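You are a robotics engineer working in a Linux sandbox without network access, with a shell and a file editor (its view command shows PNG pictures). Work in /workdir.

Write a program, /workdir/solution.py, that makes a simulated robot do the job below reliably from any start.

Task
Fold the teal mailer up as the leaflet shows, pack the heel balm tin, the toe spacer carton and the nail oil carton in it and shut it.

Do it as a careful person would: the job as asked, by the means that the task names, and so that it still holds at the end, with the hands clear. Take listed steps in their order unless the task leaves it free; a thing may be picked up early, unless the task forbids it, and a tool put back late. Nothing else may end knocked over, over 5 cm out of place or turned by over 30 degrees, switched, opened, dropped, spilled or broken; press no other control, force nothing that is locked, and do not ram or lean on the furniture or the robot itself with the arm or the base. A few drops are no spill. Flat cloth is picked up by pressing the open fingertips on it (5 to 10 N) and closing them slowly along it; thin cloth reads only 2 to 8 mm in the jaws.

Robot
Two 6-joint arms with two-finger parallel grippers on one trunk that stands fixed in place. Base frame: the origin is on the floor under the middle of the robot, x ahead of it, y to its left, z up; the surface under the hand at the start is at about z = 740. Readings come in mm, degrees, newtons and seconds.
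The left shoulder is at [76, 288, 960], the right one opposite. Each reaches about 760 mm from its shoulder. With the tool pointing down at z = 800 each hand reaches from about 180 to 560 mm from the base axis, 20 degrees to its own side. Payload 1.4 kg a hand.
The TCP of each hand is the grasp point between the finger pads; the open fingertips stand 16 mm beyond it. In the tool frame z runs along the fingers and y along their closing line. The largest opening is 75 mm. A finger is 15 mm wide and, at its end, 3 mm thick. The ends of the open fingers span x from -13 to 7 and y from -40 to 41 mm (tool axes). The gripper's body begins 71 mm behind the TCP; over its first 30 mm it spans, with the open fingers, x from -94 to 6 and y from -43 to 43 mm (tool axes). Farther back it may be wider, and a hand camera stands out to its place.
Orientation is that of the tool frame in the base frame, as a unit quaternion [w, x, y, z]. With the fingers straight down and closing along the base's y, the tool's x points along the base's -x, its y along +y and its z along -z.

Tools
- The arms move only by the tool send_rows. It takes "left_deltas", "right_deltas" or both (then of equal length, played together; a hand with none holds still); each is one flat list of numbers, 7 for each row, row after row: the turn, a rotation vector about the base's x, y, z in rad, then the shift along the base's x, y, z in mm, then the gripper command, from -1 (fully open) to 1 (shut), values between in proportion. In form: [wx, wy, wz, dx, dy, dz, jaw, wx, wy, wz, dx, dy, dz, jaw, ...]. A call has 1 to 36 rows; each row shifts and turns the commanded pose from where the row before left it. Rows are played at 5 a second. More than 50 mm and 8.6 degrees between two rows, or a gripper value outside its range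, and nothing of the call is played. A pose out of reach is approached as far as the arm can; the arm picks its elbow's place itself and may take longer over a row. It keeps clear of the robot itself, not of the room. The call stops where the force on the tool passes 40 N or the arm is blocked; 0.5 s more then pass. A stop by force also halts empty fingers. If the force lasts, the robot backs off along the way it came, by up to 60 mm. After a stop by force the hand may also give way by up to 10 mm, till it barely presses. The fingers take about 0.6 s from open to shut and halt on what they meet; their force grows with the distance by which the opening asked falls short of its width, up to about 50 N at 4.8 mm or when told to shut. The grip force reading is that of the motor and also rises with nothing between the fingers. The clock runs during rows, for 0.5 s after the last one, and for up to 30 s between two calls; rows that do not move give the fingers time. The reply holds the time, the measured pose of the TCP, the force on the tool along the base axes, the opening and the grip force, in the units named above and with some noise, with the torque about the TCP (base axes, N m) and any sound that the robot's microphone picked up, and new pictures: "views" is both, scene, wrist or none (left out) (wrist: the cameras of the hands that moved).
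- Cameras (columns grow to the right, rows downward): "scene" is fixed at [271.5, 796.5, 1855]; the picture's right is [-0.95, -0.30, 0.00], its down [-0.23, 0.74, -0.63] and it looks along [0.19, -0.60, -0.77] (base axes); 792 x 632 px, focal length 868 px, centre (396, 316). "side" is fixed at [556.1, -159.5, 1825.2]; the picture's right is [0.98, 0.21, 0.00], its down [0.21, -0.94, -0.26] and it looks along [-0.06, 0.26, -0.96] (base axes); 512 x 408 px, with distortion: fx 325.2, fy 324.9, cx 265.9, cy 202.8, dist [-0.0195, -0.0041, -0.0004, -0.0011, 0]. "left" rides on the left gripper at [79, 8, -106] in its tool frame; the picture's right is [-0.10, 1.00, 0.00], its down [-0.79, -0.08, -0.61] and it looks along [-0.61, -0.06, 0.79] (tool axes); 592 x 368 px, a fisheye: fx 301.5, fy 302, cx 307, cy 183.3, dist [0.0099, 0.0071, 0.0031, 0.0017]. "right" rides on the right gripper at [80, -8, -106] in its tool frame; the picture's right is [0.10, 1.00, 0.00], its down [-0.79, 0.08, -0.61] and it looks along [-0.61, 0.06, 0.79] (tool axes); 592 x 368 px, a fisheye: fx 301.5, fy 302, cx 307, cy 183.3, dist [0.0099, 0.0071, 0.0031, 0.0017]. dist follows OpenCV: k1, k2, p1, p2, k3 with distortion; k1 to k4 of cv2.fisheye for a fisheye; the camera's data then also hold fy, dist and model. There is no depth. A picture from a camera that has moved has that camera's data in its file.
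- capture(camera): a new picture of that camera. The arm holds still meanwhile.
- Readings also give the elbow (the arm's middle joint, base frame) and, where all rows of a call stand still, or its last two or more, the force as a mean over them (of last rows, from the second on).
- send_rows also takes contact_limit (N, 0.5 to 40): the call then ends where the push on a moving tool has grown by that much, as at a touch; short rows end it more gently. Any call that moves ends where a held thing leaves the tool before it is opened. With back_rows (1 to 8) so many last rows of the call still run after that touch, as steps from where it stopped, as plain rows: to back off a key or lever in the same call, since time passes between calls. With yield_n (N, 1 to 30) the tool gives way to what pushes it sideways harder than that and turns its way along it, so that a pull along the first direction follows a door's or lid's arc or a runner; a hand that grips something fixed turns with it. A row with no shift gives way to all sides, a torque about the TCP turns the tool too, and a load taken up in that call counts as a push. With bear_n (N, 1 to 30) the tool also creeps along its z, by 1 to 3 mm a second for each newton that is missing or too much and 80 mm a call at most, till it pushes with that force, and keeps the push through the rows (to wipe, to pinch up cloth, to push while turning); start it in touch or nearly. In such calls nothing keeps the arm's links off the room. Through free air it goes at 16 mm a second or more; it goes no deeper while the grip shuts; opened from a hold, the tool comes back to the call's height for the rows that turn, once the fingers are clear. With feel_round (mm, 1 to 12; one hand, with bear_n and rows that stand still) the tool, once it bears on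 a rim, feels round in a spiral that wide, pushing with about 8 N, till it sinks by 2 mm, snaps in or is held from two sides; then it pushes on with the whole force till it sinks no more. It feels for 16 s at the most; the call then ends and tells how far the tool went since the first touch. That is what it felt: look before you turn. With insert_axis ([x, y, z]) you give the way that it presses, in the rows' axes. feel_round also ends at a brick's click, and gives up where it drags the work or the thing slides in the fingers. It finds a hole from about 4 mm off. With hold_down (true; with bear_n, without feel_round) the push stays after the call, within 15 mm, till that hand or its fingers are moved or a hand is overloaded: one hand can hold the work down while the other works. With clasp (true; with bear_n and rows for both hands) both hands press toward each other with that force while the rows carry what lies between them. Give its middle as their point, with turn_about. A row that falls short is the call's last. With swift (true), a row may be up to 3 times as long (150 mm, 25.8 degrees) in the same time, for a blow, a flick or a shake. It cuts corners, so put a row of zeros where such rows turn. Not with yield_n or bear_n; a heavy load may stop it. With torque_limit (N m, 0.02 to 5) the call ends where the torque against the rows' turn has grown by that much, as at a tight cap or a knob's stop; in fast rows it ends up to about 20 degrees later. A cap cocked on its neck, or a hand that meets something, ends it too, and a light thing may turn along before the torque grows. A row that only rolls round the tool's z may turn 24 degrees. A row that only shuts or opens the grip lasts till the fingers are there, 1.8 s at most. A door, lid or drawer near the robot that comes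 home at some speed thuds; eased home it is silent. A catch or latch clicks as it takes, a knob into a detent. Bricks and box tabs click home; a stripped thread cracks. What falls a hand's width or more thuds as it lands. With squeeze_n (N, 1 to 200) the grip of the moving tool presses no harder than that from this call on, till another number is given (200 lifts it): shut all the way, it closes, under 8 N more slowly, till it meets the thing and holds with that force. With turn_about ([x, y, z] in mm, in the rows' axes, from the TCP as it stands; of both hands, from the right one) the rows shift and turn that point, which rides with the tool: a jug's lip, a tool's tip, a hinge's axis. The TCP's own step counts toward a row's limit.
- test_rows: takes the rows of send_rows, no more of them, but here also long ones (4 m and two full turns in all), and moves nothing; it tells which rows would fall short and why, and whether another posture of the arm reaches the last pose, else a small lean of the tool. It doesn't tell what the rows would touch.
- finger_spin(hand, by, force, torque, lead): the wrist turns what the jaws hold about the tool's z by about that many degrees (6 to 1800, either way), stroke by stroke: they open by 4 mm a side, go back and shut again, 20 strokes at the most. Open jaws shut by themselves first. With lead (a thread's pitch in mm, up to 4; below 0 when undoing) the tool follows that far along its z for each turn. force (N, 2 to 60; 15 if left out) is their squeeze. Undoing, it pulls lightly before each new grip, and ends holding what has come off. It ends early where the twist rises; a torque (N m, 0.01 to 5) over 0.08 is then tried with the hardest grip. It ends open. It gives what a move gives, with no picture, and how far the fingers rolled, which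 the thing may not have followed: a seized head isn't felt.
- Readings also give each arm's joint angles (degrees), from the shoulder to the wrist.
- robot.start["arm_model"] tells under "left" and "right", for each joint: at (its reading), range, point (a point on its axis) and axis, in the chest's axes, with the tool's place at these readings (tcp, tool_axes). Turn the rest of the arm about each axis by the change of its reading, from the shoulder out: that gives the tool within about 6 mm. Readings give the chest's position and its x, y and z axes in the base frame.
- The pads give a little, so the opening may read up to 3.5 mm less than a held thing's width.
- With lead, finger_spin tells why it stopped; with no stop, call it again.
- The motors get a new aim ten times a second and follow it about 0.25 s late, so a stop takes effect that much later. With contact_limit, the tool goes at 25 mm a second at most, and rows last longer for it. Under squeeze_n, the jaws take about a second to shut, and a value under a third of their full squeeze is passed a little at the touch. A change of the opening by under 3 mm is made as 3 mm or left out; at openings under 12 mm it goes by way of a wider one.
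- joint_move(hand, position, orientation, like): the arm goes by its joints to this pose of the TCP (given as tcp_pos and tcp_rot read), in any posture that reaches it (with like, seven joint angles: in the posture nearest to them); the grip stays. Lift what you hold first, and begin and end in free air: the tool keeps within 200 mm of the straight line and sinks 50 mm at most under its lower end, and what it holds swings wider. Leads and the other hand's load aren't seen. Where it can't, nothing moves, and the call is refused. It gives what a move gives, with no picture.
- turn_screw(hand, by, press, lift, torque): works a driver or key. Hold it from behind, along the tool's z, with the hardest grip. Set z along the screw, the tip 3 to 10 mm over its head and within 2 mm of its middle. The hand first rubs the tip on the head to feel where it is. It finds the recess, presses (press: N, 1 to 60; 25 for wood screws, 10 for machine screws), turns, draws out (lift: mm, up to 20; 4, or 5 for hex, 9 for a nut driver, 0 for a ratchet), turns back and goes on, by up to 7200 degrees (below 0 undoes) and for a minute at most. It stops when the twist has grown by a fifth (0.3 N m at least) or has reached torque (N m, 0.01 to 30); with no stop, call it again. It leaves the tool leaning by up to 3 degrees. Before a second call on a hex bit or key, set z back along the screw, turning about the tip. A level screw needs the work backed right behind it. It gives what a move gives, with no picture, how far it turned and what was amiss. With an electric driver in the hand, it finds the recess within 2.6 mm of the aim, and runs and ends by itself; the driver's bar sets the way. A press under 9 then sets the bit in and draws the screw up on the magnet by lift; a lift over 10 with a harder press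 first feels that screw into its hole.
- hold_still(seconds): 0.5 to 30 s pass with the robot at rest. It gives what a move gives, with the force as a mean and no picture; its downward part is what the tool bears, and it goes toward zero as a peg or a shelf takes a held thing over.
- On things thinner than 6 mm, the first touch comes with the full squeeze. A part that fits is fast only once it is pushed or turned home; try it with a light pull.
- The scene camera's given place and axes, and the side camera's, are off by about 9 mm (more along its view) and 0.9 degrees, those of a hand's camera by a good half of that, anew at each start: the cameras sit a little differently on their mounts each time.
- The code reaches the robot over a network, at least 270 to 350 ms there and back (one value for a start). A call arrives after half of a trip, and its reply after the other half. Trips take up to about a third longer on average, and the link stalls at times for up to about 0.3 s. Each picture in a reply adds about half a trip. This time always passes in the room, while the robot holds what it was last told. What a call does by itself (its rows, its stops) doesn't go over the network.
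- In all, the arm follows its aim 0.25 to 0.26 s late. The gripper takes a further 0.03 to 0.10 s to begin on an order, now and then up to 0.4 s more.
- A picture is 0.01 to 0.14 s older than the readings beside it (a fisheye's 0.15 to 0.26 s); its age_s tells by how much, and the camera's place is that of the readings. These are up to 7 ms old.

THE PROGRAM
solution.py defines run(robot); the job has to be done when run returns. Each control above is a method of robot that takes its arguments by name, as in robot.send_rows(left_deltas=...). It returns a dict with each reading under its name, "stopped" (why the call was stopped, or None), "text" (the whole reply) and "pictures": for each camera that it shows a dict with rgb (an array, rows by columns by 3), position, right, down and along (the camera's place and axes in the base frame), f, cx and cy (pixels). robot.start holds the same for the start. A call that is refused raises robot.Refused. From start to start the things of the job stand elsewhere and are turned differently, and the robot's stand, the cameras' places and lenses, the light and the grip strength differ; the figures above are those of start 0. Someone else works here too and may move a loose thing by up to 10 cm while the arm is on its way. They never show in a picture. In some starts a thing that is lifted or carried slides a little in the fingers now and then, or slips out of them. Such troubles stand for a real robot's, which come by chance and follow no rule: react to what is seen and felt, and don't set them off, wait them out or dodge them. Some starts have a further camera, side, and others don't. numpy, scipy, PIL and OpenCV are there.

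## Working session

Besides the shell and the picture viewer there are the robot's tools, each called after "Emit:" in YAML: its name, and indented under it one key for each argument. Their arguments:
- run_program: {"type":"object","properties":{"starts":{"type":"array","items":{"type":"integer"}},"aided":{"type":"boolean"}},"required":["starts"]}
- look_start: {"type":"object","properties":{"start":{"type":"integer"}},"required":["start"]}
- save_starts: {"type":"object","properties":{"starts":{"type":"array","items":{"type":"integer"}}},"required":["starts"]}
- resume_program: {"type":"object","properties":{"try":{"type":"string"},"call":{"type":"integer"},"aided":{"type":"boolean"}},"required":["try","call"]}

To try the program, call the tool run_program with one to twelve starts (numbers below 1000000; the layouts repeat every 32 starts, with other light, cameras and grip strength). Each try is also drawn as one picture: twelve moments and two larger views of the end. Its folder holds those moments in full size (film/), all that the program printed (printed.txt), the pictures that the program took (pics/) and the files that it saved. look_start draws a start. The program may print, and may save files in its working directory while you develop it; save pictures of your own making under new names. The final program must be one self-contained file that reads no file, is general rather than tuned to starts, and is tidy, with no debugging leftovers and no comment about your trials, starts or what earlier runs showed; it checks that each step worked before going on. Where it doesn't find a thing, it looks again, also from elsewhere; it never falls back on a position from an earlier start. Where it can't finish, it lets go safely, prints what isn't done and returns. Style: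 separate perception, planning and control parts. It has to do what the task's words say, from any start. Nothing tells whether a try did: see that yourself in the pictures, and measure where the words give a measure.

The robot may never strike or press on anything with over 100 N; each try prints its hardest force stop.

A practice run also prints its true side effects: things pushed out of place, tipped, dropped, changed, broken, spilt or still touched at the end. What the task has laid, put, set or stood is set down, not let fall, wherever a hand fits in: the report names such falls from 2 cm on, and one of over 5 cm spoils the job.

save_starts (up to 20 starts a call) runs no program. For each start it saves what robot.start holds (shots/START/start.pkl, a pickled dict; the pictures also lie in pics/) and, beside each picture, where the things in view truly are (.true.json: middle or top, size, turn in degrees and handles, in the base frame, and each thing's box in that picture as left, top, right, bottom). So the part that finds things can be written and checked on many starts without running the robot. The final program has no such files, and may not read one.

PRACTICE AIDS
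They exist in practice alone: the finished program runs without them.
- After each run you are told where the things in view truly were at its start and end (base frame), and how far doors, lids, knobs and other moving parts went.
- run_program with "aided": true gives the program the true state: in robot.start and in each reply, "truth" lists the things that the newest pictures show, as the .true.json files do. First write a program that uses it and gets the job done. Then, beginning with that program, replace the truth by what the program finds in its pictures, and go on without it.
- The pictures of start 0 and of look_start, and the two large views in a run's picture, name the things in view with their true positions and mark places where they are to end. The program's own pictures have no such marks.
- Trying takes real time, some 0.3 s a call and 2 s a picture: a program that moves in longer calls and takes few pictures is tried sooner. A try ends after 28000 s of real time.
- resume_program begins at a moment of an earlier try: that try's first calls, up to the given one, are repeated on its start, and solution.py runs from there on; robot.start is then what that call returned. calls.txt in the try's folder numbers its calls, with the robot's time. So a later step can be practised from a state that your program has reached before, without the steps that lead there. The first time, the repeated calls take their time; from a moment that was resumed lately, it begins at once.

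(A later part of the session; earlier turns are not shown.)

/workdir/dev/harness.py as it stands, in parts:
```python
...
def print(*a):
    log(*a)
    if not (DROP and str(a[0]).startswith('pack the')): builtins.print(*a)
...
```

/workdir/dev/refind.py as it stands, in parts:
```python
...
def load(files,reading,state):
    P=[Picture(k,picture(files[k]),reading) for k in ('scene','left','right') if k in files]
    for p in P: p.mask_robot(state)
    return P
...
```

Emit:
resume_program:
  try: "083_start182"
  call: 222
  aided: true

```text
start 182: the program ran to its end; ended at 750 s after 113 calls; force stops 0; side effects: none; picture: runs/087_start182/film.png
truly, at the start (base frame, mm): teal mailer middle [457.0, 189.0, 741.0], turned -89.0 degrees; heel balm tin middle [759.0, -187.0, 756.0], turned 65.0 degrees; teal mailer inside top [461.0, 189.0, 743.0], turned -89.0 degrees; toe spacer carton middle [683.0, -160.0, 756.0], turned 71.0 degrees; nail oil carton middle [612.0, -135.0, 757.0], turned 76.0 degrees; teal mailer front wall middle [364.0, 187.0, 741.0], turned to 0.0 degrees (shut 90.0, open 0.0); teal mailer right front ear middle [368.0, 60.0, 741.0], turned to 0.0 degrees (shut 90.0, open 0.0); teal mailer left front ear middle [363.0, 315.0, 741.0], turned to 0.0 degrees (shut 90.0, open 0.0); teal mailer right outer wall middle [460.0, 54.0, 741.0], turned to 0.0 degrees (shut 90.0, open 0.0); teal mailer left outer wall middle [454.0, 324.0, 741.0], turned to 0.0 degrees (shut 90.0, open 0.0); teal mailer right wall top middle [460.0, 19.0, 741.0], turned to 0.0 degrees (shut 90.0, open 0.0); teal mailer left wall top middle [454.0, 359.0, 741.0], turned to 0.0 degrees (shut 90.0, open 0.0); teal mailer right inner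 wall middle [461.0, -15.0, 741.0], turned to 0.0 degrees (shut 90.0, open 0.0); teal mailer back wall middle [550.0, 191.0, 741.0], turned to -0.0 degrees (shut 90.0, open 0.0); teal mailer left inner wall middle [453.0, 393.0, 741.0], turned to 0.0 degrees (shut 90.0, open 0.0); teal mailer right back ear middle [551.0, 64.0, 741.0], turned to 0.0 degrees (shut 90.0, open 0.0)
truly, at the end (base frame, mm): teal mailer middle [435.0, 80.0, 741.0], turned -93.0 degrees; heel balm tin middle [419.0, 134.0, 752.0], turned 62.0 degrees; teal mailer inside top [439.0, 79.0, 743.0], turned -93.0 degrees; toe spacer carton middle [645.0, -169.0, 756.0], turned 63.0 degrees; nail oil carton middle [594.0, -141.0, 757.0], turned 75.0 degrees; teal mailer left lid wing middle [506.0, 192.0, 865.0], turned to 1.2 degrees (shut 90.0, open 0.0); teal mailer left wall top middle [440.0, 180.0, 805.0], turned to 82.1 degrees (shut 90.0, open 0.0); teal mailer left front ear middle [406.0, 181.0, 772.0], turned to 89.5 degrees (shut 90.0, open 0.0); teal mailer left outer wall middle [441.0, 183.0, 773.0], turned to 89.6 degrees (shut 90.0, open 0.0); teal mailer left inner wall middle [440.0, 176.0, 774.0], turned to 97.2 degrees (shut 90.0, open 0.0); teal mailer tuck flap middle [507.0, 76.0, 952.0], turned to -1.2 degrees (shut 90.0, open 0.0); teal mailer lid middle [501.0, 76.0, 864.0], turned to -2.8 degrees (shut 90.0, open 0.0); teal mailer front wall middle [374.0, 83.0, 773.0], turned to 89.7 degrees (shut 90.0, open 0.0); teal mailer right lid wing middle [495.0, -39.0, 865.0], turned to 0.3 degrees (shut 90.0, open 0.0); teal mailer back wall middle [497.0, 77.0, 773.0], turned to 89.4 degrees (shut 90.0, open 0.0); teal mailer right wall top middle [430.0, -20.0, 805.0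], turned to 86.7 degrees (shut 90.0, open 0.0)
truly, parts that move: teal mailer front wall turns from 90 (shut) to 0 (open) degrees: 0 at the start, 0 to 89.7 on the way, 89.7 at the end; teal mailer right front ear turns from 90 (shut) to 0 (open) degrees: 0 at the start, 0 to 0 on the way, 0 at the end; teal mailer left front ear turns from 90 (shut) to 0 (open) degrees: 0 at the start, 0 to 89.5 on the way, 89.5 at the end; teal mailer right outer wall turns from 90 (shut) to 0 (open) degrees: 0 at the start, 0 to 89.6 on the way, 89.6 at the end; teal mailer left outer wall turns from 90 (shut) to 0 (open) degrees: 0 at the start, 0 to 89.6 on the way, 89.6 at the end; teal mailer right wall top turns from 90 (shut) to 0 (open) degrees: 0 at the start, 0 to 86.7 on the way, 86.7 at the end; teal mailer left wall top turns from 90 (shut) to 0 (open) degrees: 0 at the start, 0 to 82.1 on the way, 82.1 at the end; teal mailer right inner wall turns from 90 (shut) to 0 (open) degrees: 0 at the start, 0 to 92.6 on the way, 92.6 at the end
pack the heel balm tin: the right hand stops 13 mm short
pack the heel balm tin: the right hand stops 20 mm short
pack the heel balm tin: the right fingers stand 44 mm apart, not 45 to 55
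stopped
wall 05:40:38 05:45:06 calls 335 time 743.8 real 268
```

```bash
cd /workdir && cat $(ls -d runs/*_start182 | tail -1)/trace.txt | cut -c1-150 | head -60
```

```text
   [225] look lr 0.96 [429 71 -1] err [-10 2 0]  
# pack the heel balm tin @225 t=516 real=3
   [225] spot True heel [749 -185 26] roll 0 bot 8 q 0.65 true [759 -187 756] 65.0 tilt 0
   [225] spot True toe  [674 -158 70] roll 0 bot 8 q 0.60 true [683 -160 756] 71.0 tilt 0
   [225] spot True nail [603 -133 75] roll 0 bot 8 q 0.64 true [612 -135 757] 76.0 tilt 0
   board [675 -162 161] q 0.66
 = draw_board Rik=11@0/12 lean=23 swing=3 distance=36 
      ~227 travel r at [202 -265 68] short [-3 -4 -4] w 0.0
   [228] look_at boar [680 -161 161] roll 0 bot 0 q 0.43
      ~229 move r at [208 -264 33] short [-1 -4 -2] w 0.0
      ~230 move r at [208 -264 6] short [1 -4 -2] w 0.0
      ~231 move r at [173 -272 8] short [-17 -7 1] w 0.0
      ~232 move r at [173 -272 8] short [-13 -6 2] w 0.0
      ~233 move r at [173 -272 8] short [-9 -5 4] w 0.0
      ~234 move r at [158 -276 55] short [2 3 3] w 0.0
      ~235 travel r at [-87 -436 271] short [1 -1 3] w 0.0
   [238] look lr 0.96 [429 71 -1] err [-10 2 0]  
# pack the heel balm tin @238 t=542 real=31
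   [238] spot True heel [736 -189 -13] roll 0 bot 8 q 0.66 true [746 -192 756] 65.0 tilt 0
   [238] spot True toe  [660 -163 70] roll 0 bot 8 q 0.61 true [670 -165 756] 70.0 tilt 0
   [238] spot True nail [589 -139 75] roll 0 bot 8 q 0.65 true [599 -139 757] 75.0 tilt 0
   board [661 -166 161] q 0.65
 = draw_board Rik=11@0/11 lean=20 swing=0 distance=22 
      ~240 travel r at [188 -269 68] short [-6 -3 -3] w 0.0
   [241] look_at boar [671 -169 161] roll 0 bot 0 q 0.45
      ~242 move r at [198 -272 33] short [-9 1 -13] w 0.0
pack the heel balm tin: the right hand stops 13 mm short
      ~243 move r at [181 -276 100] short [-2 2 -4] w 0.0
      ~245 travel r at [-87 -435 271] short [1 -1 -2] w 0.0
   [248] look lr 0.96 [429 71 -1] err [-10 2 0]  
# pack the heel balm tin @248 t=560 real=47
   [248] spot True heel [736 -189 1] roll 0 bot 8 q 0.66 true [746 -192 756] 65.0 tilt 0
   [248] spot True toe  [660 -162 69] roll 0 bot 8 q 0.61 true [670 -165 756] 70.0 tilt 0
   [248] spot True nail [589 -139 75] roll 0 bot 8 q 0.65 true [599 -139 757] 75.0 tilt 0
   board [662 -167 161] q 0.65
 = draw_board Rik=11@0/11 lean=20 swing=0 distance=22 
      ~249 travel r at [189 -269 68] short [-4 -3 -5] w 0.0
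   [250] look_at boar [667 -162 161] roll 0 bot 0 q 0.44
      ~251 move r at [194 -265 33] short [-1 1 -1] w 0.0
      ~252 move r at [194 -265 6] short [3 -0 -3] w 0.0
      ~253 move r at [173 -270 8] short [-15 -3 0] w 0.0
      ~254 move r at [173 -270 8] short [-15 -3 1] w 0.0
      ~255 move r at [173 -270 8] short [-12 -3 3] w 0.0
      ~256 move r at [160 -273 56] short [3 1 3] w 0.0
      ~257 travel r at [-87 -435 271] short [2 0 -3] w 0.0
   [260] look lr 0.96 [429 71 -1] err [-10 2 0]  
# pack the heel balm tin @260 t=582 real=72
   [260] spot True heel [734 -190 49] roll 0 bot 8 q 0.66 true [743 -193 756] 65.0 tilt 0
   [260] spot True toe  [658 -163 70] roll 0 bot 8 q 0.61 true [667 -165 756] 70.0 tilt 0
   [260] spot True nail [587 -139 75] roll 0 bot 8 q 0.65 true [596 -140 757] 75.0 tilt 0
   board [659 -167 160] q 0.65
 = draw_board Lik=12@0/11 lean=20 swing=0 distance=20 
      ~261 travel r at [186 -270 68] short [-2 -5 1] w 0.0
   [262] look_at boar [665 -162 161] roll 0 bot 0 q 0.47
      ~263 move r at [192 -265 33] short [2 -1 1] w 0.0
      ~264 move r at [192 -265 6] short [1 -0 -3] w 0.0
      ~265 move r at [173 -270 8] short [-14 -4 -0] w 0.0
      ~266 move r at [173 -270 8] short [-14 -3 0] w 0.0
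      ~267 move r at [173 -270 8] short [-10 -2 2] w 0.0
      ~268 move r at [160 -273 56] short [2 1 3] w 0.0
```

```bash
cd /workdir && sed -n 60,160p runs/087_start182/trace.txt | cut -c1-150 | grep -v "look lr"; python3 - <<'E'
import pickle,numpy as np
np.set_printoptions(precision=0,suppress=True,linewidth=200)
log={e[0]:e for e in pickle.load(open('runs/087_start182/log.pkl','rb'))}
for n in (227,229,230,231,232,233,234,240,242,249,251,252,253,254,255):
    r=log[n][3]; rows=np.array(log[n][2]['right_deltas']).reshape(-1,7); print(n,len(rows),rows[:,3:6].sum(0),r['right_tcp_pos'],r['right_joint angles'],r['right_force'],[l for l in r['text'].split('\n') if 'reach' in l or 'leant' in l])
E
sed -n 1,75p src/20_arm.py
```

```text
      ~268 move r at [160 -273 56] short [2 1 3] w 0.0
      ~269 travel r at [-88 -435 271] short [1 -2 2] w 0.0
# pack the heel balm tin @272 t=605 real=97
   [272] spot True heel [731 -191 -52] roll 0 bot 8 q 0.66 true [740 -194 756] 65.0 tilt 0
   [272] spot True toe  [655 -164 69] roll 0 bot 8 q 0.60 true [664 -166 756] 70.0 tilt 0
   [272] spot True nail [584 -140 75] roll 0 bot 8 q 0.64 true [593 -141 757] 75.0 tilt 0
   board [656 -168 160] q 0.65
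 = pack Rbox=5@17/22 lean=49 tilt=-3 skew=0 u=-4 shift=-0 swing=3 more_lean=-10 more_tilt=-9 flip=240 facing=180 v=53 
      ~273 travel r at [315 -261 71] short [1 -2 -0] w 75.0
   [274] look_at heel [742 -188 -52] roll 0 bot 8 q 0.61 true [740 -194 756] 65.0 tilt 0
      ~275 move r at [326 -257 38] short [-1 -1 -2] w 75.0
      ~276 move r at [326 -257 11] short [-13 -3 -20] w 62.1
pack the heel balm tin: the right hand stops 20 mm short
   TEXT 277 ['right hand out of reach, approached as far as the arm can: row 1 (row 1: the arm is stretched; short by 0.0 mm and 4.0 degrees)']
      ~278 move r at [326 -257 11] short [-10 -3 0] w 73.9
      ~279 move r at [289 -265 64] short [19 4 41] w 73.9
      ~281 travel r at [-87 -435 271] short [18 1 34] w 73.9
# pack the heel balm tin @284 t=634 real=131
   [284] spot True heel [727 -189 20] roll 0 bot 8 q 0.65 0.14 0.42 0.14 true [736 -192 756] 65.0 tilt 0
 = hover Lik=12@0/1 lean=43 swing=-21 distance=266 
      ~286 travel r at [232 -244 111] short [23 -12 42] w 73.9
   [288] look r 0.85 [429 71 -1] err [-10 2 0]  
      ~290 travel r at [-87 -435 271] short [17 2 28] w 73.9
   [290] spot True heel [744 -190 20] roll 180 bot 8 q 0.51 0.08 0.53 0.08 true [736 -192 756] 65.0 tilt 0
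   [290] spot True toe  [647 -165 62] roll 0 bot 8 q 0.48 true [654 -169 756] 72.0 tilt 0
   [290] spot True nail [587 -137 72] roll 0 bot 8 q 0.58 true [593 -141 757] 75.0 tilt 0
   board [659 -164 159] q 0.60 [666 -168 744] 70.0
 = pack Rik=-0@0/22 lean=49 tilt=-1 skew=-8 u=-4 shift=-0 swing=3 more_lean=-8 more_tilt=-7 flip=180 facing=180 v=53 
      ~292 travel r at [329 -259 71] short [29 -13 43] w 73.9
   [293] look_at heel [748 -182 20] roll 180 bot 8 q -0.02 true [736 -192 756] 65.0 tilt 0
      ~294 move r at [333 -251 38] short [15 -2 27] w 73.9
      ~295 move r at [333 -251 11] short [-4 -4 1] w 62.1
      ~296 move r at [333 -251 11] short [-8 -3 2] w 62.1
      ~297 move r at [333 -251 11] short [-9 -1 2] w 43.8
pack the heel balm tin: the right fingers stand 44 mm apart, not 45 to 55
      ~298 move r at [333 -251 11] short [-9 -2 1] w 43.8
      ~299 move r at [333 -251 11] short [-9 -2 1] w 55.8
      ~300 move r at [296 -260 63] short [15 6 51] w 55.8
      ~302 travel r at [-87 -435 271] short [18 -0 27] w 55.8
# pack the heel balm tin @305 t=682 real=187
   [305] spot True heel [727 -186 -176] roll 0 bot 8 q 0.65 0.14 0.32 0.14 true [736 -189 756] 66.0 tilt 0
 = hover Lik=12@0/1 lean=38 swing=9 distance=283 
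      ~307 travel r at [232 -283 128] short [22 -13 43] w 74.9
   [309] look r 0.94 [429 71 -1] err [-10 3 0]  
      ~311 travel r at [-87 -436 271] short [22 1 17] w 74.9
   [311] spot True heel [729 -184 -72] roll 0 bot 8 q 0.54 0.13 0.48 0.13 true [736 -189 756] 66.0 tilt 0
   [311] spot True toe  [651 -164 72] roll 0 bot 8 q 0.61 true [654 -169 756] 72.0 tilt 0
   [311] spot True nail [589 -135 75] roll 0 bot 8 q 0.63 true [594 -141 757] 75.0 tilt 0
   board [657 -167 161] q 0.55 [667 -168 744] 70.0
 = pack Rbox=5@17/22 lean=49 tilt=-3 skew=-0 u=-3 shift=1 swing=8 more_lean=-9 more_tilt=-8 flip=270 facing=180 v=53 
      ~313 travel r at [313 -255 71] short [28 -14 37] w 74.9
   [314] look_at heel [730 -185 -72] roll 0 bot 8 q 0.51 true [736 -189 756] 66.0 tilt 0
      ~315 move r at [314 -255 38] short [13 -4 26] w 74.9
      ~316 move r at [314 -255 11] short [-9 -5 1] w 62.7
      ~317 move r at [314 -255 11] short [-12 -4 2] w 62.7
      ~318 move r at [314 -255 11] short [-14 -4 2] w 48.0
      ~319 move r at [314 -255 71] short [26 -0 54] w 48.0
      ~321 travel r at [-3 54 103] short [13 -0 41] w 48.0
   [323] look r 0.94 [429 71 -1] err [-9 4 0]  
      ~324 move r at [-3 54 63] short [7 2 35] w 48.0
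      ~325 move r at [-3 54 33] short [3 -3 25] w 48.0
      ~326 move r at [-3 54 10] short [-6 -12 5] w 48.0
      ~327 move r at [-3 54 103] short [6 4 36] w 57.9
      ~329 travel r at [-87 -438 271] short [17 5 13] w 57.9
   [332] spot True heel [409 136 -6] roll 0 bot 3 q 0.68 0.04 0.59 0.04 true [419 134 752] 62.0 tilt 0
stopped
wall 05:40:38 05:45:06 calls 335 time 743.8 real 268
227 3 [0. 0. 0.] [631.0, -189.6, 832.4] [11.1, 67.0, 0.0, 35.7, 51.2, 89.3, -4.7] [-6.3, -0.7, 0.5] []
229 3 [  3.   1. -36.] [634.9, -188.0, 797.3] [11.2, 70.2, 0.0, 37.4, 46.4, 89.3, -4.6] [-7.8, -1.4, 0.3] []
230 6 [ -3.  -1. -30.] [633.7, -188.0, 770.8] [11.2, 71.1, 0.0, 41.6, 41.4, 89.3, -4.5] [5.0, 1.9, 1.9] []
231 14 [-103.  -26.  -58.] [612.7, -193.5, 766.6] [10.9, 59.8, 0.0, 66.3, 24.1, 88.7, -4.8] [6.3, 2.9, 11.0] []
232 2 [-16.  -3.  -6.] [608.6, -195.0, 765.9] [10.8, 59.2, 0.0, 67.5, 23.9, 88.7, -4.8] [7.1, 2.4, 12.3] []
233 2 [-16.  -3.  -5.] [603.4, -196.1, 763.8] [10.8, 59.1, 0.0, 67.8, 24.9, 88.5, -4.8] [8.2, 1.9, 13.3] []
234 9 [ 84.  16. 129.] [581.3, -206.9, 813.9] [10.2, 50.9, 0.0, 70.6, 32.9, 89.0, -5.3] [6.1, 1.5, -1.4] []
240 3 [0. 0. 0.] [621.4, -194.7, 830.9] [10.9, 68.4, 0.0, 32.7, 55.8, 90.5, -2.4] [-1.0, 0.3, 1.2] []
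242 3 [ 14.  -6. -27.] [633.0, -200.6, 808.0] [10.2, 70.4, 0.0, 34.3, 50.6, 90.4, -3.1] [-5.1, -0.8, 1.2] []
249 13 [ 292.  175. -200.] [619.0, -195.4, 832.8] [10.9, 65.2, 0.0, 38.7, 52.3, 90.4, -2.3] [4.1, 1.4, 0.6] []
251 3 [  1.   4. -38.] [622.0, -194.5, 794.4] [11.0, 70.1, 0.0, 37.4, 49.8, 90.6, -2.5] [-10.6, -1.8, 0.8] []
252 6 [ -4.  -1. -31.] [618.5, -192.8, 769.8] [11.2, 71.1, 0.0, 41.0, 45.8, 90.6, -2.4] [5.6, 1.5, 4.0] []
253 11 [-85. -21. -55.] [612.3, -196.1, 766.1] [11.0, 63.8, 0.0, 57.3, 33.3, 90.5, -2.7] [4.1, -0.2, 11.8] []
254 2 [-15.  -3.  -6.] [611.1, -196.4, 765.5] [11.0, 63.5, 0.0, 57.9, 33.0, 90.5, -2.7] [6.9, 0.6, 12.5] []
255 2 [-15.  -3.  -5.] [607.4, -196.6, 763.6] [11.0, 63.3, 0.0, 58.5, 33.2, 90.5, -2.7] [6.0, 1.1, 13.3] []
# ======================================================================
# Model of the robot
# ======================================================================

SIDE = {'left': 1., 'right': -1.}
OTHER = {'left': 'right', 'right': 'left'}
JOINT_LOW = vec(-148, -88, 2, -88, 2, -118)
JOINT_HIGH = vec(173, 118, 175, 88, 178, 118)
JOINT_STIFFNESS = vec(1.25, 1.25, 1.5, .35, .23, .2)     # N m per degree
UPPER_ARM, FOREARM, WRIST_LINK, ELBOW_BEND = 264., 252.3, 73.9, 13.76
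WRIST_TO_TCP = vec(44., 0., 166.3)
TIP, PALM, LENS = vec(0., 0., 16.), vec(6., 0., -71.), vec(80., 0., -106.)
OPEN = 75.


def shoulder(hand):
    return vec(60., 300. * SIDE[hand], 960.)


def forward(hand, q):
    """Shoulder, elbow, wrist, wrist centre, TCP and tool axes at joint angles q."""
    s = SIDE[hand]
    q = np.moveaxis(np.asarray(q, float), -1, 0)
    swing = rz(-s * q[0])
    start = shoulder(hand) + 20. * swing[..., 0]
    elbow = start + UPPER_ARM * (swing @ ry(q[1]))[..., 2]
    wrist = elbow + FOREARM * (swing @ ry(q[1] + q[2] - ELBOW_BEND))[..., 2]
    pitched = swing @ ry(q[1] + q[2] + q[3])
    centre = wrist + WRIST_LINK * pitched[..., 2]
    R = pitched @ rx(s * (90. - q[4])) @ rz(-s * q[5])
    return start, elbow, wrist, centre, centre + R @ WRIST_TO_TCP, R


def inverse(hand, p, R):
    """Joint angles for a tool pose, and how far inside the arm's limits it is."""
    s = SIDE[hand]
    d = p - R @ WRIST_TO_TCP - shoulder(hand)
    swing = np.degrees(np.arctan2(d[..., 1], d[..., 0]))
    M = rz(-swing) @ R
    pitch = (np.degrees(np.arctan2(M[..., 0, 2], M[..., 2, 2])) + 30.) % 360. - 30.
    yaw = np.degrees(np.arcsin(np.clip(-M[..., 1, 2], -1., 1.)))
    N = rx(-yaw) @ ry(-pitch) @ M
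    roll = np.degrees(np.arctan2(N[..., 1, 0], N[..., 0, 0]))
    out = np.hypot(d[..., 0], d[..., 1]) - 20. - WRIST_LINK * sin(pitch)
    up = d[..., 2] - WRIST_LINK * cos(pitch)
    span = np.hypot(out, up)
    fold = (span ** 2 - UPPER_ARM ** 2 - FOREARM ** 2) / (2 * UPPER_ARM * FOREARM)
    elbow = np.degrees(np.arccos(np.clip(fold, -1., 1.)))
    lift = np.degrees(np.arctan2(out, up)
                      - np.arctan2(FOREARM * sin(elbow), UPPER_ARM + FOREARM * cos(elbow)))
    q = np.stack([-s * swing, lift, elbow + ELBOW_BEND, pitch - lift - elbow - ELBOW_BEND,
                  90. - s * yaw, -s * roll], -1)
    margin = np.minimum(q - JOINT_LOW, JOINT_HIGH - q).min(-1)
    return q, np.minimum(margin, 0.5 * (UPPER_ARM + FOREARM - span))


def wind_up(hand, q, point, force):
    """How far beyond each of a stack of postures to command the joints for a push at a tool point."""
    *_, p, R = forward(hand, q[:, None] + np.vstack([np.zeros(6), 0.01 * np.eye(6)]))
    moved = p + apply(R, point[:, None])
    levers = (moved[:, 1:] - moved[:, :1]) / 1000. / np.radians(0.01)
    return apply(levers, force) / JOINT_STIFFNESS


def hand_shape():
    """Balls that stand for the hand: centres, radii and the finger (0: none) of each."""
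    balls = []
    depth = (0, 16, 36, 46, 61, 78)
    back_edge, thickness = (-6, -20, -48, -62, -94, -94), (3, 7, 14, 18, 24, 24)
    for finger, d in itertools.product((1, -1), (0, 6, 12, 19, 27, 36, 46, 56, 68)):
        back, half = np.interp(d, depth, back_edge), np.interp(d, depth, thickness) / 2
        for x in np.linspace(7 - half, back + half, 2 + d // 19):
            balls.append((x, finger * half, 16 - d, half, finger))
    balls += [(x, y, -78, 17, 0) for x in (-9, -32, -55, -79) for y in (-28, 0, 28)]
    balls += [(-44, 0, z, 34, 0) for z in (-115, -140, -166, -185)]
```

```bash
cd /workdir && for f in runs/0[4-8]*_start*/trace.txt; do awk -v f=$f '/TEXT.*out of reach/{match($0,/row [0-9]+ \(.*/); print f, substr($0,RSTART,100); flag=1; n=0; next} /move|travel/{if(flag){n++; if(n==1||/travel/)print "      ",$0; if(/travel/)flag=0}}' $f; done | sed 's/trace.txt//; s/  */ /g' | cut -c1-150 | tail -70
```

```text
runs/052_start8/ row 14 (row 14: the arm would meet the robot's body; short by 7.0 mm and 1.0 degrees)"]
 ~206 travel r at [-4 -262 47] short [-4 5 3] w 0.0
runs/052_start8/ row 1 (row 1: the arm would meet the robot's body; short by 22.0 mm and 1.0 degrees)"]
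 ~210 move r at [16 -272 44] short [0 0 0] w 0.0
runs/052_start8/ row 1 (row 1: the arm would meet the robot's body; short by 16.0 mm and 0.0 degrees)"]
 ~211 move r at [16 -272 44] short [0 0 0] w 0.0
runs/052_start8/ row 1 (row 1: the arm would meet the robot's body; short by 16.0 mm and 0.0 degrees)"]
 ~212 move r at [16 -272 44] short [0 0 0] w 0.0
runs/052_start8/ row 1 (row 1: the arm would meet the robot's body; short by 16.0 mm and 0.0 degrees)"]
 ~213 move r at [16 -272 44] short [0 0 0] w 0.0
 ~214 travel r at [43 -595 271] short [2 0 2] w 0.0
runs/059_start14/ row 2 (row 2: the arm would meet the robot's body; short by 11.0 mm and 0.0 degrees)"]
runs/059_start14/ row 1 (row 1: the arm would meet the robot's body; short by 20.0 mm and 1.0 degrees)"]
runs/059_start14/ row 1 (row 1: the arm would meet the robot's body; short by 25.0 mm and 1.0 degrees)"]
 ~246 move r at [-103 -235 50] short [0 0 0] w 72.4
 ~248 travel r at [-104 -439 271] short [1 2 4] w 72.4
runs/059_start14/ row 2 (row 2: the arm would meet the robot's body; short by 11.0 mm and 0.0 degrees)"]
runs/059_start14/ row 1 (row 1: the arm would meet the robot's body; short by 16.0 mm and 0.0 degrees)"]
runs/059_start14/ row 1 (row 1: the arm would meet the robot's body; short by 21.0 mm and 0.0 degrees)"]
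 ~256 move r at [-102 -236 48] short [0 0 0] w 72.4
 ~258 travel r at [-104 -440 271] short [2 4 5] w 72.4
runs/059_start14/ row 2 (row 2: the arm would meet the robot's body; short by 11.0 mm and 0.0 degrees)"]
runs/059_start14/ row 1 (row 1: the arm would meet the robot's body; short by 17.0 mm and 0.0 degrees)"]
runs/059_start14/ row 1 (row 1: the arm would meet the robot's body; short by 23.0 mm and 0.0 degrees)"]
 ~266 move r at [-103 -234 49] short [0 0 0] w 72.4
 ~268 travel r at [-104 -440 271] short [1 1 3] w 72.4
runs/059_start14/ row 8 (row 8: the arm would meet the robot's body; short by 6.0 mm and 1.0 degrees)"]
runs/059_start14/ row 1 (row 1: the arm would meet the robot's body; short by 8.0 mm and 1.0 degrees)"]
 ~275 move r at [-123 -315 10] short [1 0 2] w 72.4
runs/059_start14/ row 1 (row 1: the arm would meet the robot's body; short by 8.0 mm and 1.0 degrees)"]
runs/059_start14/ row 1 (row 1: the arm would meet the robot's body; short by 7.0 mm and 1.0 degrees)"]
runs/059_start14/ row 1 (row 1: the arm would meet the robot's body; short by 8.0 mm and 1.0 degrees)"]
runs/059_start14/ row 1 (row 1: the arm would meet the robot's body; short by 8.0 mm and 1.0 degrees)"]
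runs/059_start14/ row 1 (row 1: the arm would meet the robot's body; short by 8.0 mm and 1.0 degrees)"]
runs/059_start14/ row 1 (row 1: the arm would meet the robot's body; short by 7.0 mm and 1.0 degrees)"]
runs/059_start14/ row 1 (row 1: the arm would meet the robot's body; short by 8.0 mm and 1.0 degrees)"]
 ~282 move r at [-118 -317 10] short [0 0 0] w 41.8
 ~284 travel r at [-105 -440 271] short [3 2 4] w 41.8
runs/059_start14/ row 8 (row 8: the arm would meet the robot's body; short by 5.0 mm and 1.0 degrees)"]
runs/059_start14/ row 1 (row 1: the arm would meet the robot's body; short by 5.0 mm and 1.0 degrees)"]
 ~318 move r at [-106 -239 10] short [1 1 2] w 59.8
runs/059_start14/ row 1 (row 1: the arm would meet the robot's body; short by 6.0 mm and 1.0 degrees)"]
runs/059_start14/ row 1 (row 1: the arm would meet the robot's body; short by 6.0 mm and 1.0 degrees)"]
runs/059_start14/ row 1 (row 1: the arm would meet the robot's body; short by 6.0 mm and 1.0 degrees)"]
runs/059_start14/ row 1 (row 1: the arm would meet the robot's body; short by 6.0 mm and 1.0 degrees)"]
runs/059_start14/ row 1 (row 1: the arm would meet the robot's body; short by 6.0 mm and 1.0 degrees)"]
runs/059_start14/ row 1 (row 1: the arm would meet the robot's body; short by 6.0 mm and 1.0 degrees)"]
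runs/059_start14/ row 1 (row 1: the arm would meet the robot's body; short by 6.0 mm and 1.0 degrees)"]
 ~325 move r at [-101 -241 10] short [0 0 0] w 29.2
runs/059_start14/ row 2 (row 2: the arm would meet the robot's body; short by 9.0 mm and 0.0 degrees)"]
 ~327 move r at [-110 -239 80] short [-4 -3 -5] w 29.2
 ~328 travel r at [-105 -440 271] short [-3 -2 -3] w 29.2
runs/059_start14/ row 8 (row 8: the arm would meet the robot's body; short by 5.0 mm and 1.0 degrees)"]
runs/059_start14/ row 1 (row 1: the arm would meet the robot's body; short by 15.0 mm and 2.0 degrees)"]
 ~347 move r at [-112 -331 11] short [7 1 2] w 60.5
runs/059_start14/ row 1 (row 1: the arm would meet the robot's body; short by 14.0 mm and 2.0 degrees)"]
runs/059_start14/ row 1 (row 1: the arm would meet the robot's body; short by 15.0 mm and 2.0 degrees)"]
runs/059_start14/ row 1 (row 1: the arm would meet the robot's body; short by 14.0 mm and 2.0 degrees)"]
runs/059_start14/ row 1 (row 1: the arm would meet the robot's body; short by 15.0 mm and 2.0 degrees)"]
runs/059_start14/ row 1 (row 1: the arm would meet the robot's body; short by 14.0 mm and 2.0 degrees)"]
runs/059_start14/ row 1 (row 1: the arm would meet the robot's body; short by 14.0 mm and 2.0 degrees)"]
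runs/059_start14/ row 1 (row 1: the arm would meet the robot's body; short by 15.0 mm and 2.0 degrees)"]
 ~354 move r at [-113 -333 10] short [0 0 0] w 30.2
 ~356 travel r at [-106 -440 271] short [5 0 5] w 29.9
runs/071_start68/ row 1 (row 1: the arm can't take that pose from this posture; short by 15.0 mm and 3.0 degrees)"]
 ~364 move r at [60 -88 48] short [-3 -0 9] w 0.0
 ~369 travel r at [-114 -470 271] short [-3 6 1] w 0.0
runs/087_start182/ row 1 (row 1: the arm is stretched; short by 0.0 mm and 4.0 degrees)']
 ~278 move r at [326 -257 11] short [-10 -3 0] w 73.9
 ~281 travel r at [-87 -435 271] short [18 1 34] w 73.9
```

```bash
cd /workdir && ls && wc -l src/*.py && cat final.sh && cat mk.sh && cat dev/prep.txt
```

```text
dev
final.sh
final_070.py
last.sh
mk.sh
pics
runs
seq.sh
shots
solution.py
src
src_ctx11
src_ctx12
src_ctx14a
src_ctx14b
src_ctx15a
src_ctx16a
src_ctx17a
src_ctx18a
src_ctx7
src_ctx8
src_ctx9
start0
tab.py
v
   100 src/10_geom.py
   116 src/20_arm.py
   147 src/30_mailer.py
   265 src/40_sight.py
   133 src/42_sight2.py
   163 src/44_things.py
   350 src/50_plan.py
    69 src/52_places.py
   471 src/55_moves.py
   227 src/56_moves2.py
   297 src/60_control.py
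   349 src/70_job.py
     7 src/90_main.py
  2694 total
cd /workdir; python3 - <<'P'
import glob
parts=[open(f).read().strip('\n') for f in sorted(glob.glob('src/*.py'))]
open('solution.py','w').write('\n\n\n'.join(parts)+'\n')
exec(open('solution.py').read())
P
# usage: sh mk.sh 'python settings'
cd /workdir; cat src/[0-8]*.py dev/harness.py | sed 's/^        if fit.agreement < .45:/        self.fit = fit\n&/' > solution.py; printf '%s\n' "$1" >> solution.py; python3 -c "exec(open('solution.py').read())"
def prepare(job):
    job.m.unsure=set(); job.board_home=job.board.place
    for t in job.m.blocks: t.from_close_by=np.zeros(3)
```

```bash
cd /workdir && cat src/60_control.py
```

```text
# ======================================================================
# Control: the real arms
# ======================================================================

JOINT_FRICTION = vec(.3, .65, .45, .3, .4, .4)           # degrees of lag
FLEX = 0.25                                              # mm per N that the readings don't show
UNREAD_SAGS = (0., 4., 8.)                               # mm that a hand may hang lower than it is thought to
HARDEST_GRIP = 200.
ROWS_PER_CALL = 36


def row_between(last, command):
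    p, R, jaw = command
    return np.r_[np.radians(turn_of(R @ last[1].T)), p - last[0], jaw]


class Hands(Mover):
    """Moves the soft arms along waypoints, making up for friction, load and offsets."""

    def __init__(self, robot, sight):
        super().__init__(Mailer(FOR_SIDE_WALLS.ideal), {}, [])
        self.robot, self.sight, self.reading = robot, sight, robot.start
        self.commanded, self.aim, self.lag, self.trim = {}, {}, {}, {}
        self.clicks, self.touched, self.pictures, self.unsure = 0, False, [], set()
        for hand in SIDE:
            self.start_afresh(hand)

    def first_look(self):
        self.pictures = [Picture(camera, self.reading['pictures'][camera], self.reading) for camera in MOUNT]
        for picture in self.pictures[1:]:
            self.sight.calibrate_mount(picture)
        self.sight.update(self.pictures, self.box, True)
        self.restate()

    def read_pose(self, hand):
        return tool_pose(self.reading, hand)

    def read_joints(self, hand):
        return inverse(hand, *self.read_pose(hand))[0]

    def start_afresh(self, hand):
        """Takes the measured pose for the commanded one."""
        self.commanded[hand] = self.read_pose(hand)
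        self.aim[hand] = self.read_joints(hand)
        self.lag[hand], self.trim[hand] = np.zeros(6), np.zeros(6)
        self.stance[hand] = free_way(hand, self.aim[hand] + self.offsets[hand], self.reading[hand + '_width'])
        self.stance[hand].shut = self.carries(hand)

    def carries(self, hand):
        return hand == 'right' and self.load is not None

    def lose_load(self):
        """An item that has left the fingers is to be looked for under them."""
        if self.load:
            self.load.item.place = self.read_pose('right')[0] * (X + Y)
        self.load = None

    def restate(self):
        """Brings the stances in line with what is now known of the joints' offsets."""
        self.offsets = {hand: joint_offsets(self.sight.mean, hand) for hand in SIDE}
        for hand, way in self.stance.items():
            *_, p, way.R = forward(hand, self.aim[hand] + self.offsets[hand])
            way.at = p + way.R @ way.point

    def command_for(self, hand, q, jaw, push=0.):
        """The pose and grip to command for the arm to get to the true joint angles q."""
        aim = q - self.offsets[hand]
        self.lag[hand] = np.clip(self.lag[hand] + 3. * (aim - self.aim[hand]),
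                                 -JOINT_FRICTION, JOINT_FRICTION)
        self.aim[hand] = aim
        asked = np.clip(aim + self.lag[hand] + self.trim[hand] + push, JOINT_LOW + .3, JOINT_HIGH - .3)
        return *forward(hand, asked)[4:], jaw

    def in_rows(self, commands):
        """Each hand's list of commands, filled in so that one row leads from each to the next."""
        filled, last = {hand: [] for hand in commands}, dict(self.commanded)
        for poses in zip(*commands.values()):
            rows = {hand: row_between(last[hand], pose) for hand, pose in zip(commands, poses)}
            count = 1 + int(max(max(np.linalg.norm(row[:3]) / .146, np.linalg.norm(row[3:6]) / 48.)
                                for row in rows.values()))
            for hand, row in rows.items():
                p, R, *_ = last[hand]
                filled[hand] += [(p + share * row[3:6], rotation(share * np.degrees(row[:3])) @ R, row[6])
                                 for share in np.arange(1., count + 1.) / count]
                last[hand] = filled[hand][-1]
        return filled

    def play(self, commands, options):
        """One call.  Gives how many commands were played, and by how much each hand fell short of the last."""
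        rows = {hand: list(map(row_between, [self.commanded[hand]] + poses, poses[:ROWS_PER_CALL]))
                for hand, poses in commands.items()}
        deltas = {hand + '_deltas': np.ravel(rows[hand]).tolist() for hand in rows}
        try:
            self.reading = self.robot.send_rows(**deltas, views='none', **options)
        except self.robot.Refused as refusal:
            for hand in commands:
                self.start_afresh(hand)
            raise Trouble(f'the robot refuses a move: {refusal}') from refusal
        text, stopped = self.reading['text'], self.reading['stopped']
        self.clicks += text.count('click')
        short = {hand: float(mm) for hand, mm in re.findall(r'(left|right) hand out of reach.*short by ([\d.]+)', text)}
        last_row = re.search(r'row (\d+)', text) if stopped or short else None
        count = int(last_row.group(1)) if last_row else ROWS_PER_CALL
        self.commanded.update({hand: poses[:count][-1][:2] for hand, poses in commands.items()})
        return count, short

    def send(self, commands, **options):
        """Plays commands.  A slight shortfall, or card that slides out of the fingers, is no reason to break off."""
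        stops = 0
        while any(commands.values()):
            commands = self.in_rows(commands)
            count, short = self.play(commands, options)
            stopped = self.reading['stopped']
            stops += bool(stopped)
            commands = {hand: poses[count:] for hand, poses in commands.items()}
            serious = stopped and (self.load or 'left the tool' not in stopped)
            if serious or stops > 6 or max(short.values(), default=0.) > 20.:
                for hand in SIDE if stopped else short:
                    self.start_afresh(hand)
                    self.unsure.add(hand)
                if stopped and 'left the tool' in stopped:
                    self.lose_load()
                raise Trouble(f"the {' and '.join(commands)} arm was stopped: {stopped or 'out of reach'}")
            if stopped:
                length = max(map(len, commands.values()))
                again = {hand: [(*self.commanded[hand], self.jaw(hand))] for hand in SIDE}
                commands = {hand: again[hand] + commands.get(hand, again[hand] * length) for hand in SIDE}
            for hand in SIDE if stopped else short:
                self.commanded[hand] = self.read_pose(hand)

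    def move(self, hand, *ways, still=0, squeeze=None, brace=0.):
        """With brace, the other hand meets that share of the level push as it comes."""
        commands, forces, self.touched = {hand: []}, [], True
        for way in ways:
            track, _ = self.advance(hand, way)
            postures, _ = inverse(hand, track.p, track.R)
            pushes = wind_up(hand, postures, track.point, track.force)
            commands[hand] += [self.command_for(hand, q, self.jaw(hand, opening), push)
                               for q, push, opening in zip(postures, pushes, track.opening)]
            forces += list(track.force)
        if brace:
            other = OTHER[hand]
            way, q = self.stance[other], self.aim[other] + self.offsets[other]
            pushes = wind_up(other, q[None], way.point[None], way.force - brace * np.array(forces) * (X + Y))
            commands[other] = [self.command_for(other, q, self.jaw(other), push) for push in pushes]
        self.send({h: c + c[-1:] * still for h, c in commands.items()},
                  **({'squeeze_n': squeeze} if squeeze else {}))

    def jaw(self, hand, opening=None):
        way = self.stance[hand]
        opening = way.opening if opening is None else opening
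        return 1. if way.shut else float(np.clip(1. - 2. * opening / OPEN, -1., 1.))

    def travel(self, hand, goal):
        """Goes through free air to a full waypoint.  After a stop, that shows what the commanded pose truly is."""
        q_to, _ = inverse(hand, goal.tcp(), goal.R)
        route = free_route(self, hand, self.aim[hand] + self.offsets[hand], q_to,
                           max(goal.opening, self.stance[hand].opening), 45. * bool(self.load))
        self.stance[hand] = goal
        commands = []
        for a, b in zip(route, route[1:]):
            fine = a + np.linspace(0., 1., 9)[:, None] * (b - a)
            *_, p, R = forward(hand, fine)
            count = max(8. * np.linalg.norm(np.diff(p, axis=0), axis=1).max() / 42.,
                        8. * max(np.linalg.norm(turn_of(m)) for m in R[1:] @ transposed(R[:-1])) / 7.6)
            for share in np.arange(1., int(count) + 2.) / (int(count) + 1.):
                commands.append(self.command_for(hand, a + share * (b - a), self.jaw(hand)))
        self.send({hand: commands + commands[-1:] * 2})
        if np.abs(self.aim[hand] - self.read_joints(hand)).max() > 1.5:
            self.send({hand: commands[-1:] * 3})
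        if hand in self.unsure:
            self.unsure.remove(hand)
            self.commanded[hand] = forward(hand, self.read_joints(hand) + self.lag[hand])[4:]
            self.send({hand: commands[-1:] * 4})
        error = np.clip(self.aim[hand] - self.read_joints(hand), -1.5, 1.5)
        self.trim[hand] += error - np.clip(error, -.3, .3)

    def reach(self, hand, way):
        self.travel(hand, way.following(free_way(hand, PARK, self.stance[hand].opening), self.box.place))

    def is_at(self, hand, q):
        return np.abs(self.aim[hand] + self.offsets[hand] - q).max() < 6.

    def park(self, hand, q=PARK):
        goal = free_way(hand, q, self.stance[hand].opening)
        goal.shut = self.stance[hand].shut
        if not self.is_at(hand, q):
            self.travel(hand, goal)

    def relax(self):
        for hand in sorted(SIDE, key=lambda h: h in self.grips):
            if self.stance[hand].force.any():
                self.move(hand, Way(force=NO_FORCE), still=1)

    def withdraw(self, hand):
        """Lets go of the mailer and backs away; an item stays in the fingers."""
        if self.is_at(hand, PARK):
            return
        width = self.reading[hand + '_width']
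        self.grips.pop(hand, None)
        if hand == 'right' and width < 10.:
            self.lose_load()
        if not self.carries(hand) and (width > .3 or self.stance[hand].shut):
            self.move(hand, Way(opening=np.clip(width + 12., 26., OPEN), shut=False, rows=4))
        back_away(self, **tune(self, back_away, [dict(hand=hand)], trials=40)[0])

    def shortfall(self, hand):
        """From where the hand's tool point truly is to where it is to be."""
        way = self.stance[hand]
        *_, p, R = forward(hand, self.read_joints(hand) + self.offsets[hand])
        return way.at - (p + R @ way.point - FLEX * way.force)

    def measured(self, hand):
        """Where the tool point has got to, in the mailer's frame."""
        return self.here(hand)[0] - self.shortfall(hand) @ frame_of(self.box.place)[0]

    def width(self, hand, _):
        return self.reading[hand + '_width']

    def push_home(self, hand, direction, most=14.):
        """Pushes harder until the tool point has got as far as it is to go in this direction."""
        turn, _ = frame_of(self.box.place)
        for _ in range(7):
            missing = self.shortfall(hand) @ turn @ direction
            force = self.stance[hand].force @ turn
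            if missing < 1. or force @ direction >= most:
                break
            self.move(hand, Way(force=force + direction * min(0.4 * missing + .3, 3.)), still=1)

    def check_down(self, hand, name, tolerance):
        missing = -self.shortfall(hand)[2]
        if missing > tolerance:
            raise Trouble(f'{name} stops {missing:.0f} mm short')

    def until_clicks(self, count, attempts):
        """Hands out the attempts until so many clicks have been heard since the last time."""
        for attempt in attempts:
            if self.clicks >= count:
                break
            yield attempt
        if self.clicks < count:
            raise Trouble('the tabs do not click home')
        self.clicks = 0

    def check_grip(self, hand, low, high):
        width = self.reading[hand + '_width']
        if not low <= width <= high:
            raise Trouble(f'the {hand} fingers stand {width:.0f} mm apart, not {low:.0f} to {high:.0f}')

    def imagine(self, folds):
        pass

    def photograph(self, *cameras):
        return [Picture(camera, self.robot.capture(camera=camera)['pictures'][camera], self.reading)
                for camera in cameras]

    def observe(self, *hands):
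        """Takes new pictures and finds the mailer in them; tells whether they show it."""
        self.pictures = self.photograph('scene', *hands)
        seen = self.sight.update(self.pictures, self.box, self.touched)
        self.touched = not seen
        self.restate()
        return seen

    def look(self, hand):
        """The last look before a hand touches the mailer."""
        expected = self.box.place
        if not self.observe(hand):
            raise Trouble('the mailer is not seen')
        check_unmoved('mailer', [expected], self.box.place, 25., 10.)

    def look_at(self, item):
        """The last look before the right hand takes an item; the mailer's walls hide one that lies in it."""
        if self.box.holds(item):
            within = self.box.relative(item.place)
            self.look('right')
            item.place = self.box.absolute(within)
            return
        pictures = self.photograph('right')
        self.sight.prepare(pictures)
        self.restate()
        place, agreement = max((find_thing(pictures, self.sight.mean, item.laid(item.roll, item.bottom + sag),
                                           [item.place], 10., 6. * (not item.round)) for sag in UNREAD_SAGS),
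                               key=lambda fit: fit[1])
        if agreement < .2:
            raise Trouble(f'the {item.name} is not where it was')
        expected = item.place, item.from_close_by
        item.place = item.from_close_by = place
        check_unmoved(item.name, expected, place, 18., 180. if item.round else 16.)


def check_unmoved(name, expected, found, shift, turn):
    """A thing has to be found near one of the places at which it is expected."""
    off = found - np.array(expected)
    if ((np.linalg.norm(off[:, :2], axis=1) > shift) | (np.abs(wrap(off[:, 2])) > turn)).all():
        raise Trouble(f'the {name} has moved')
```

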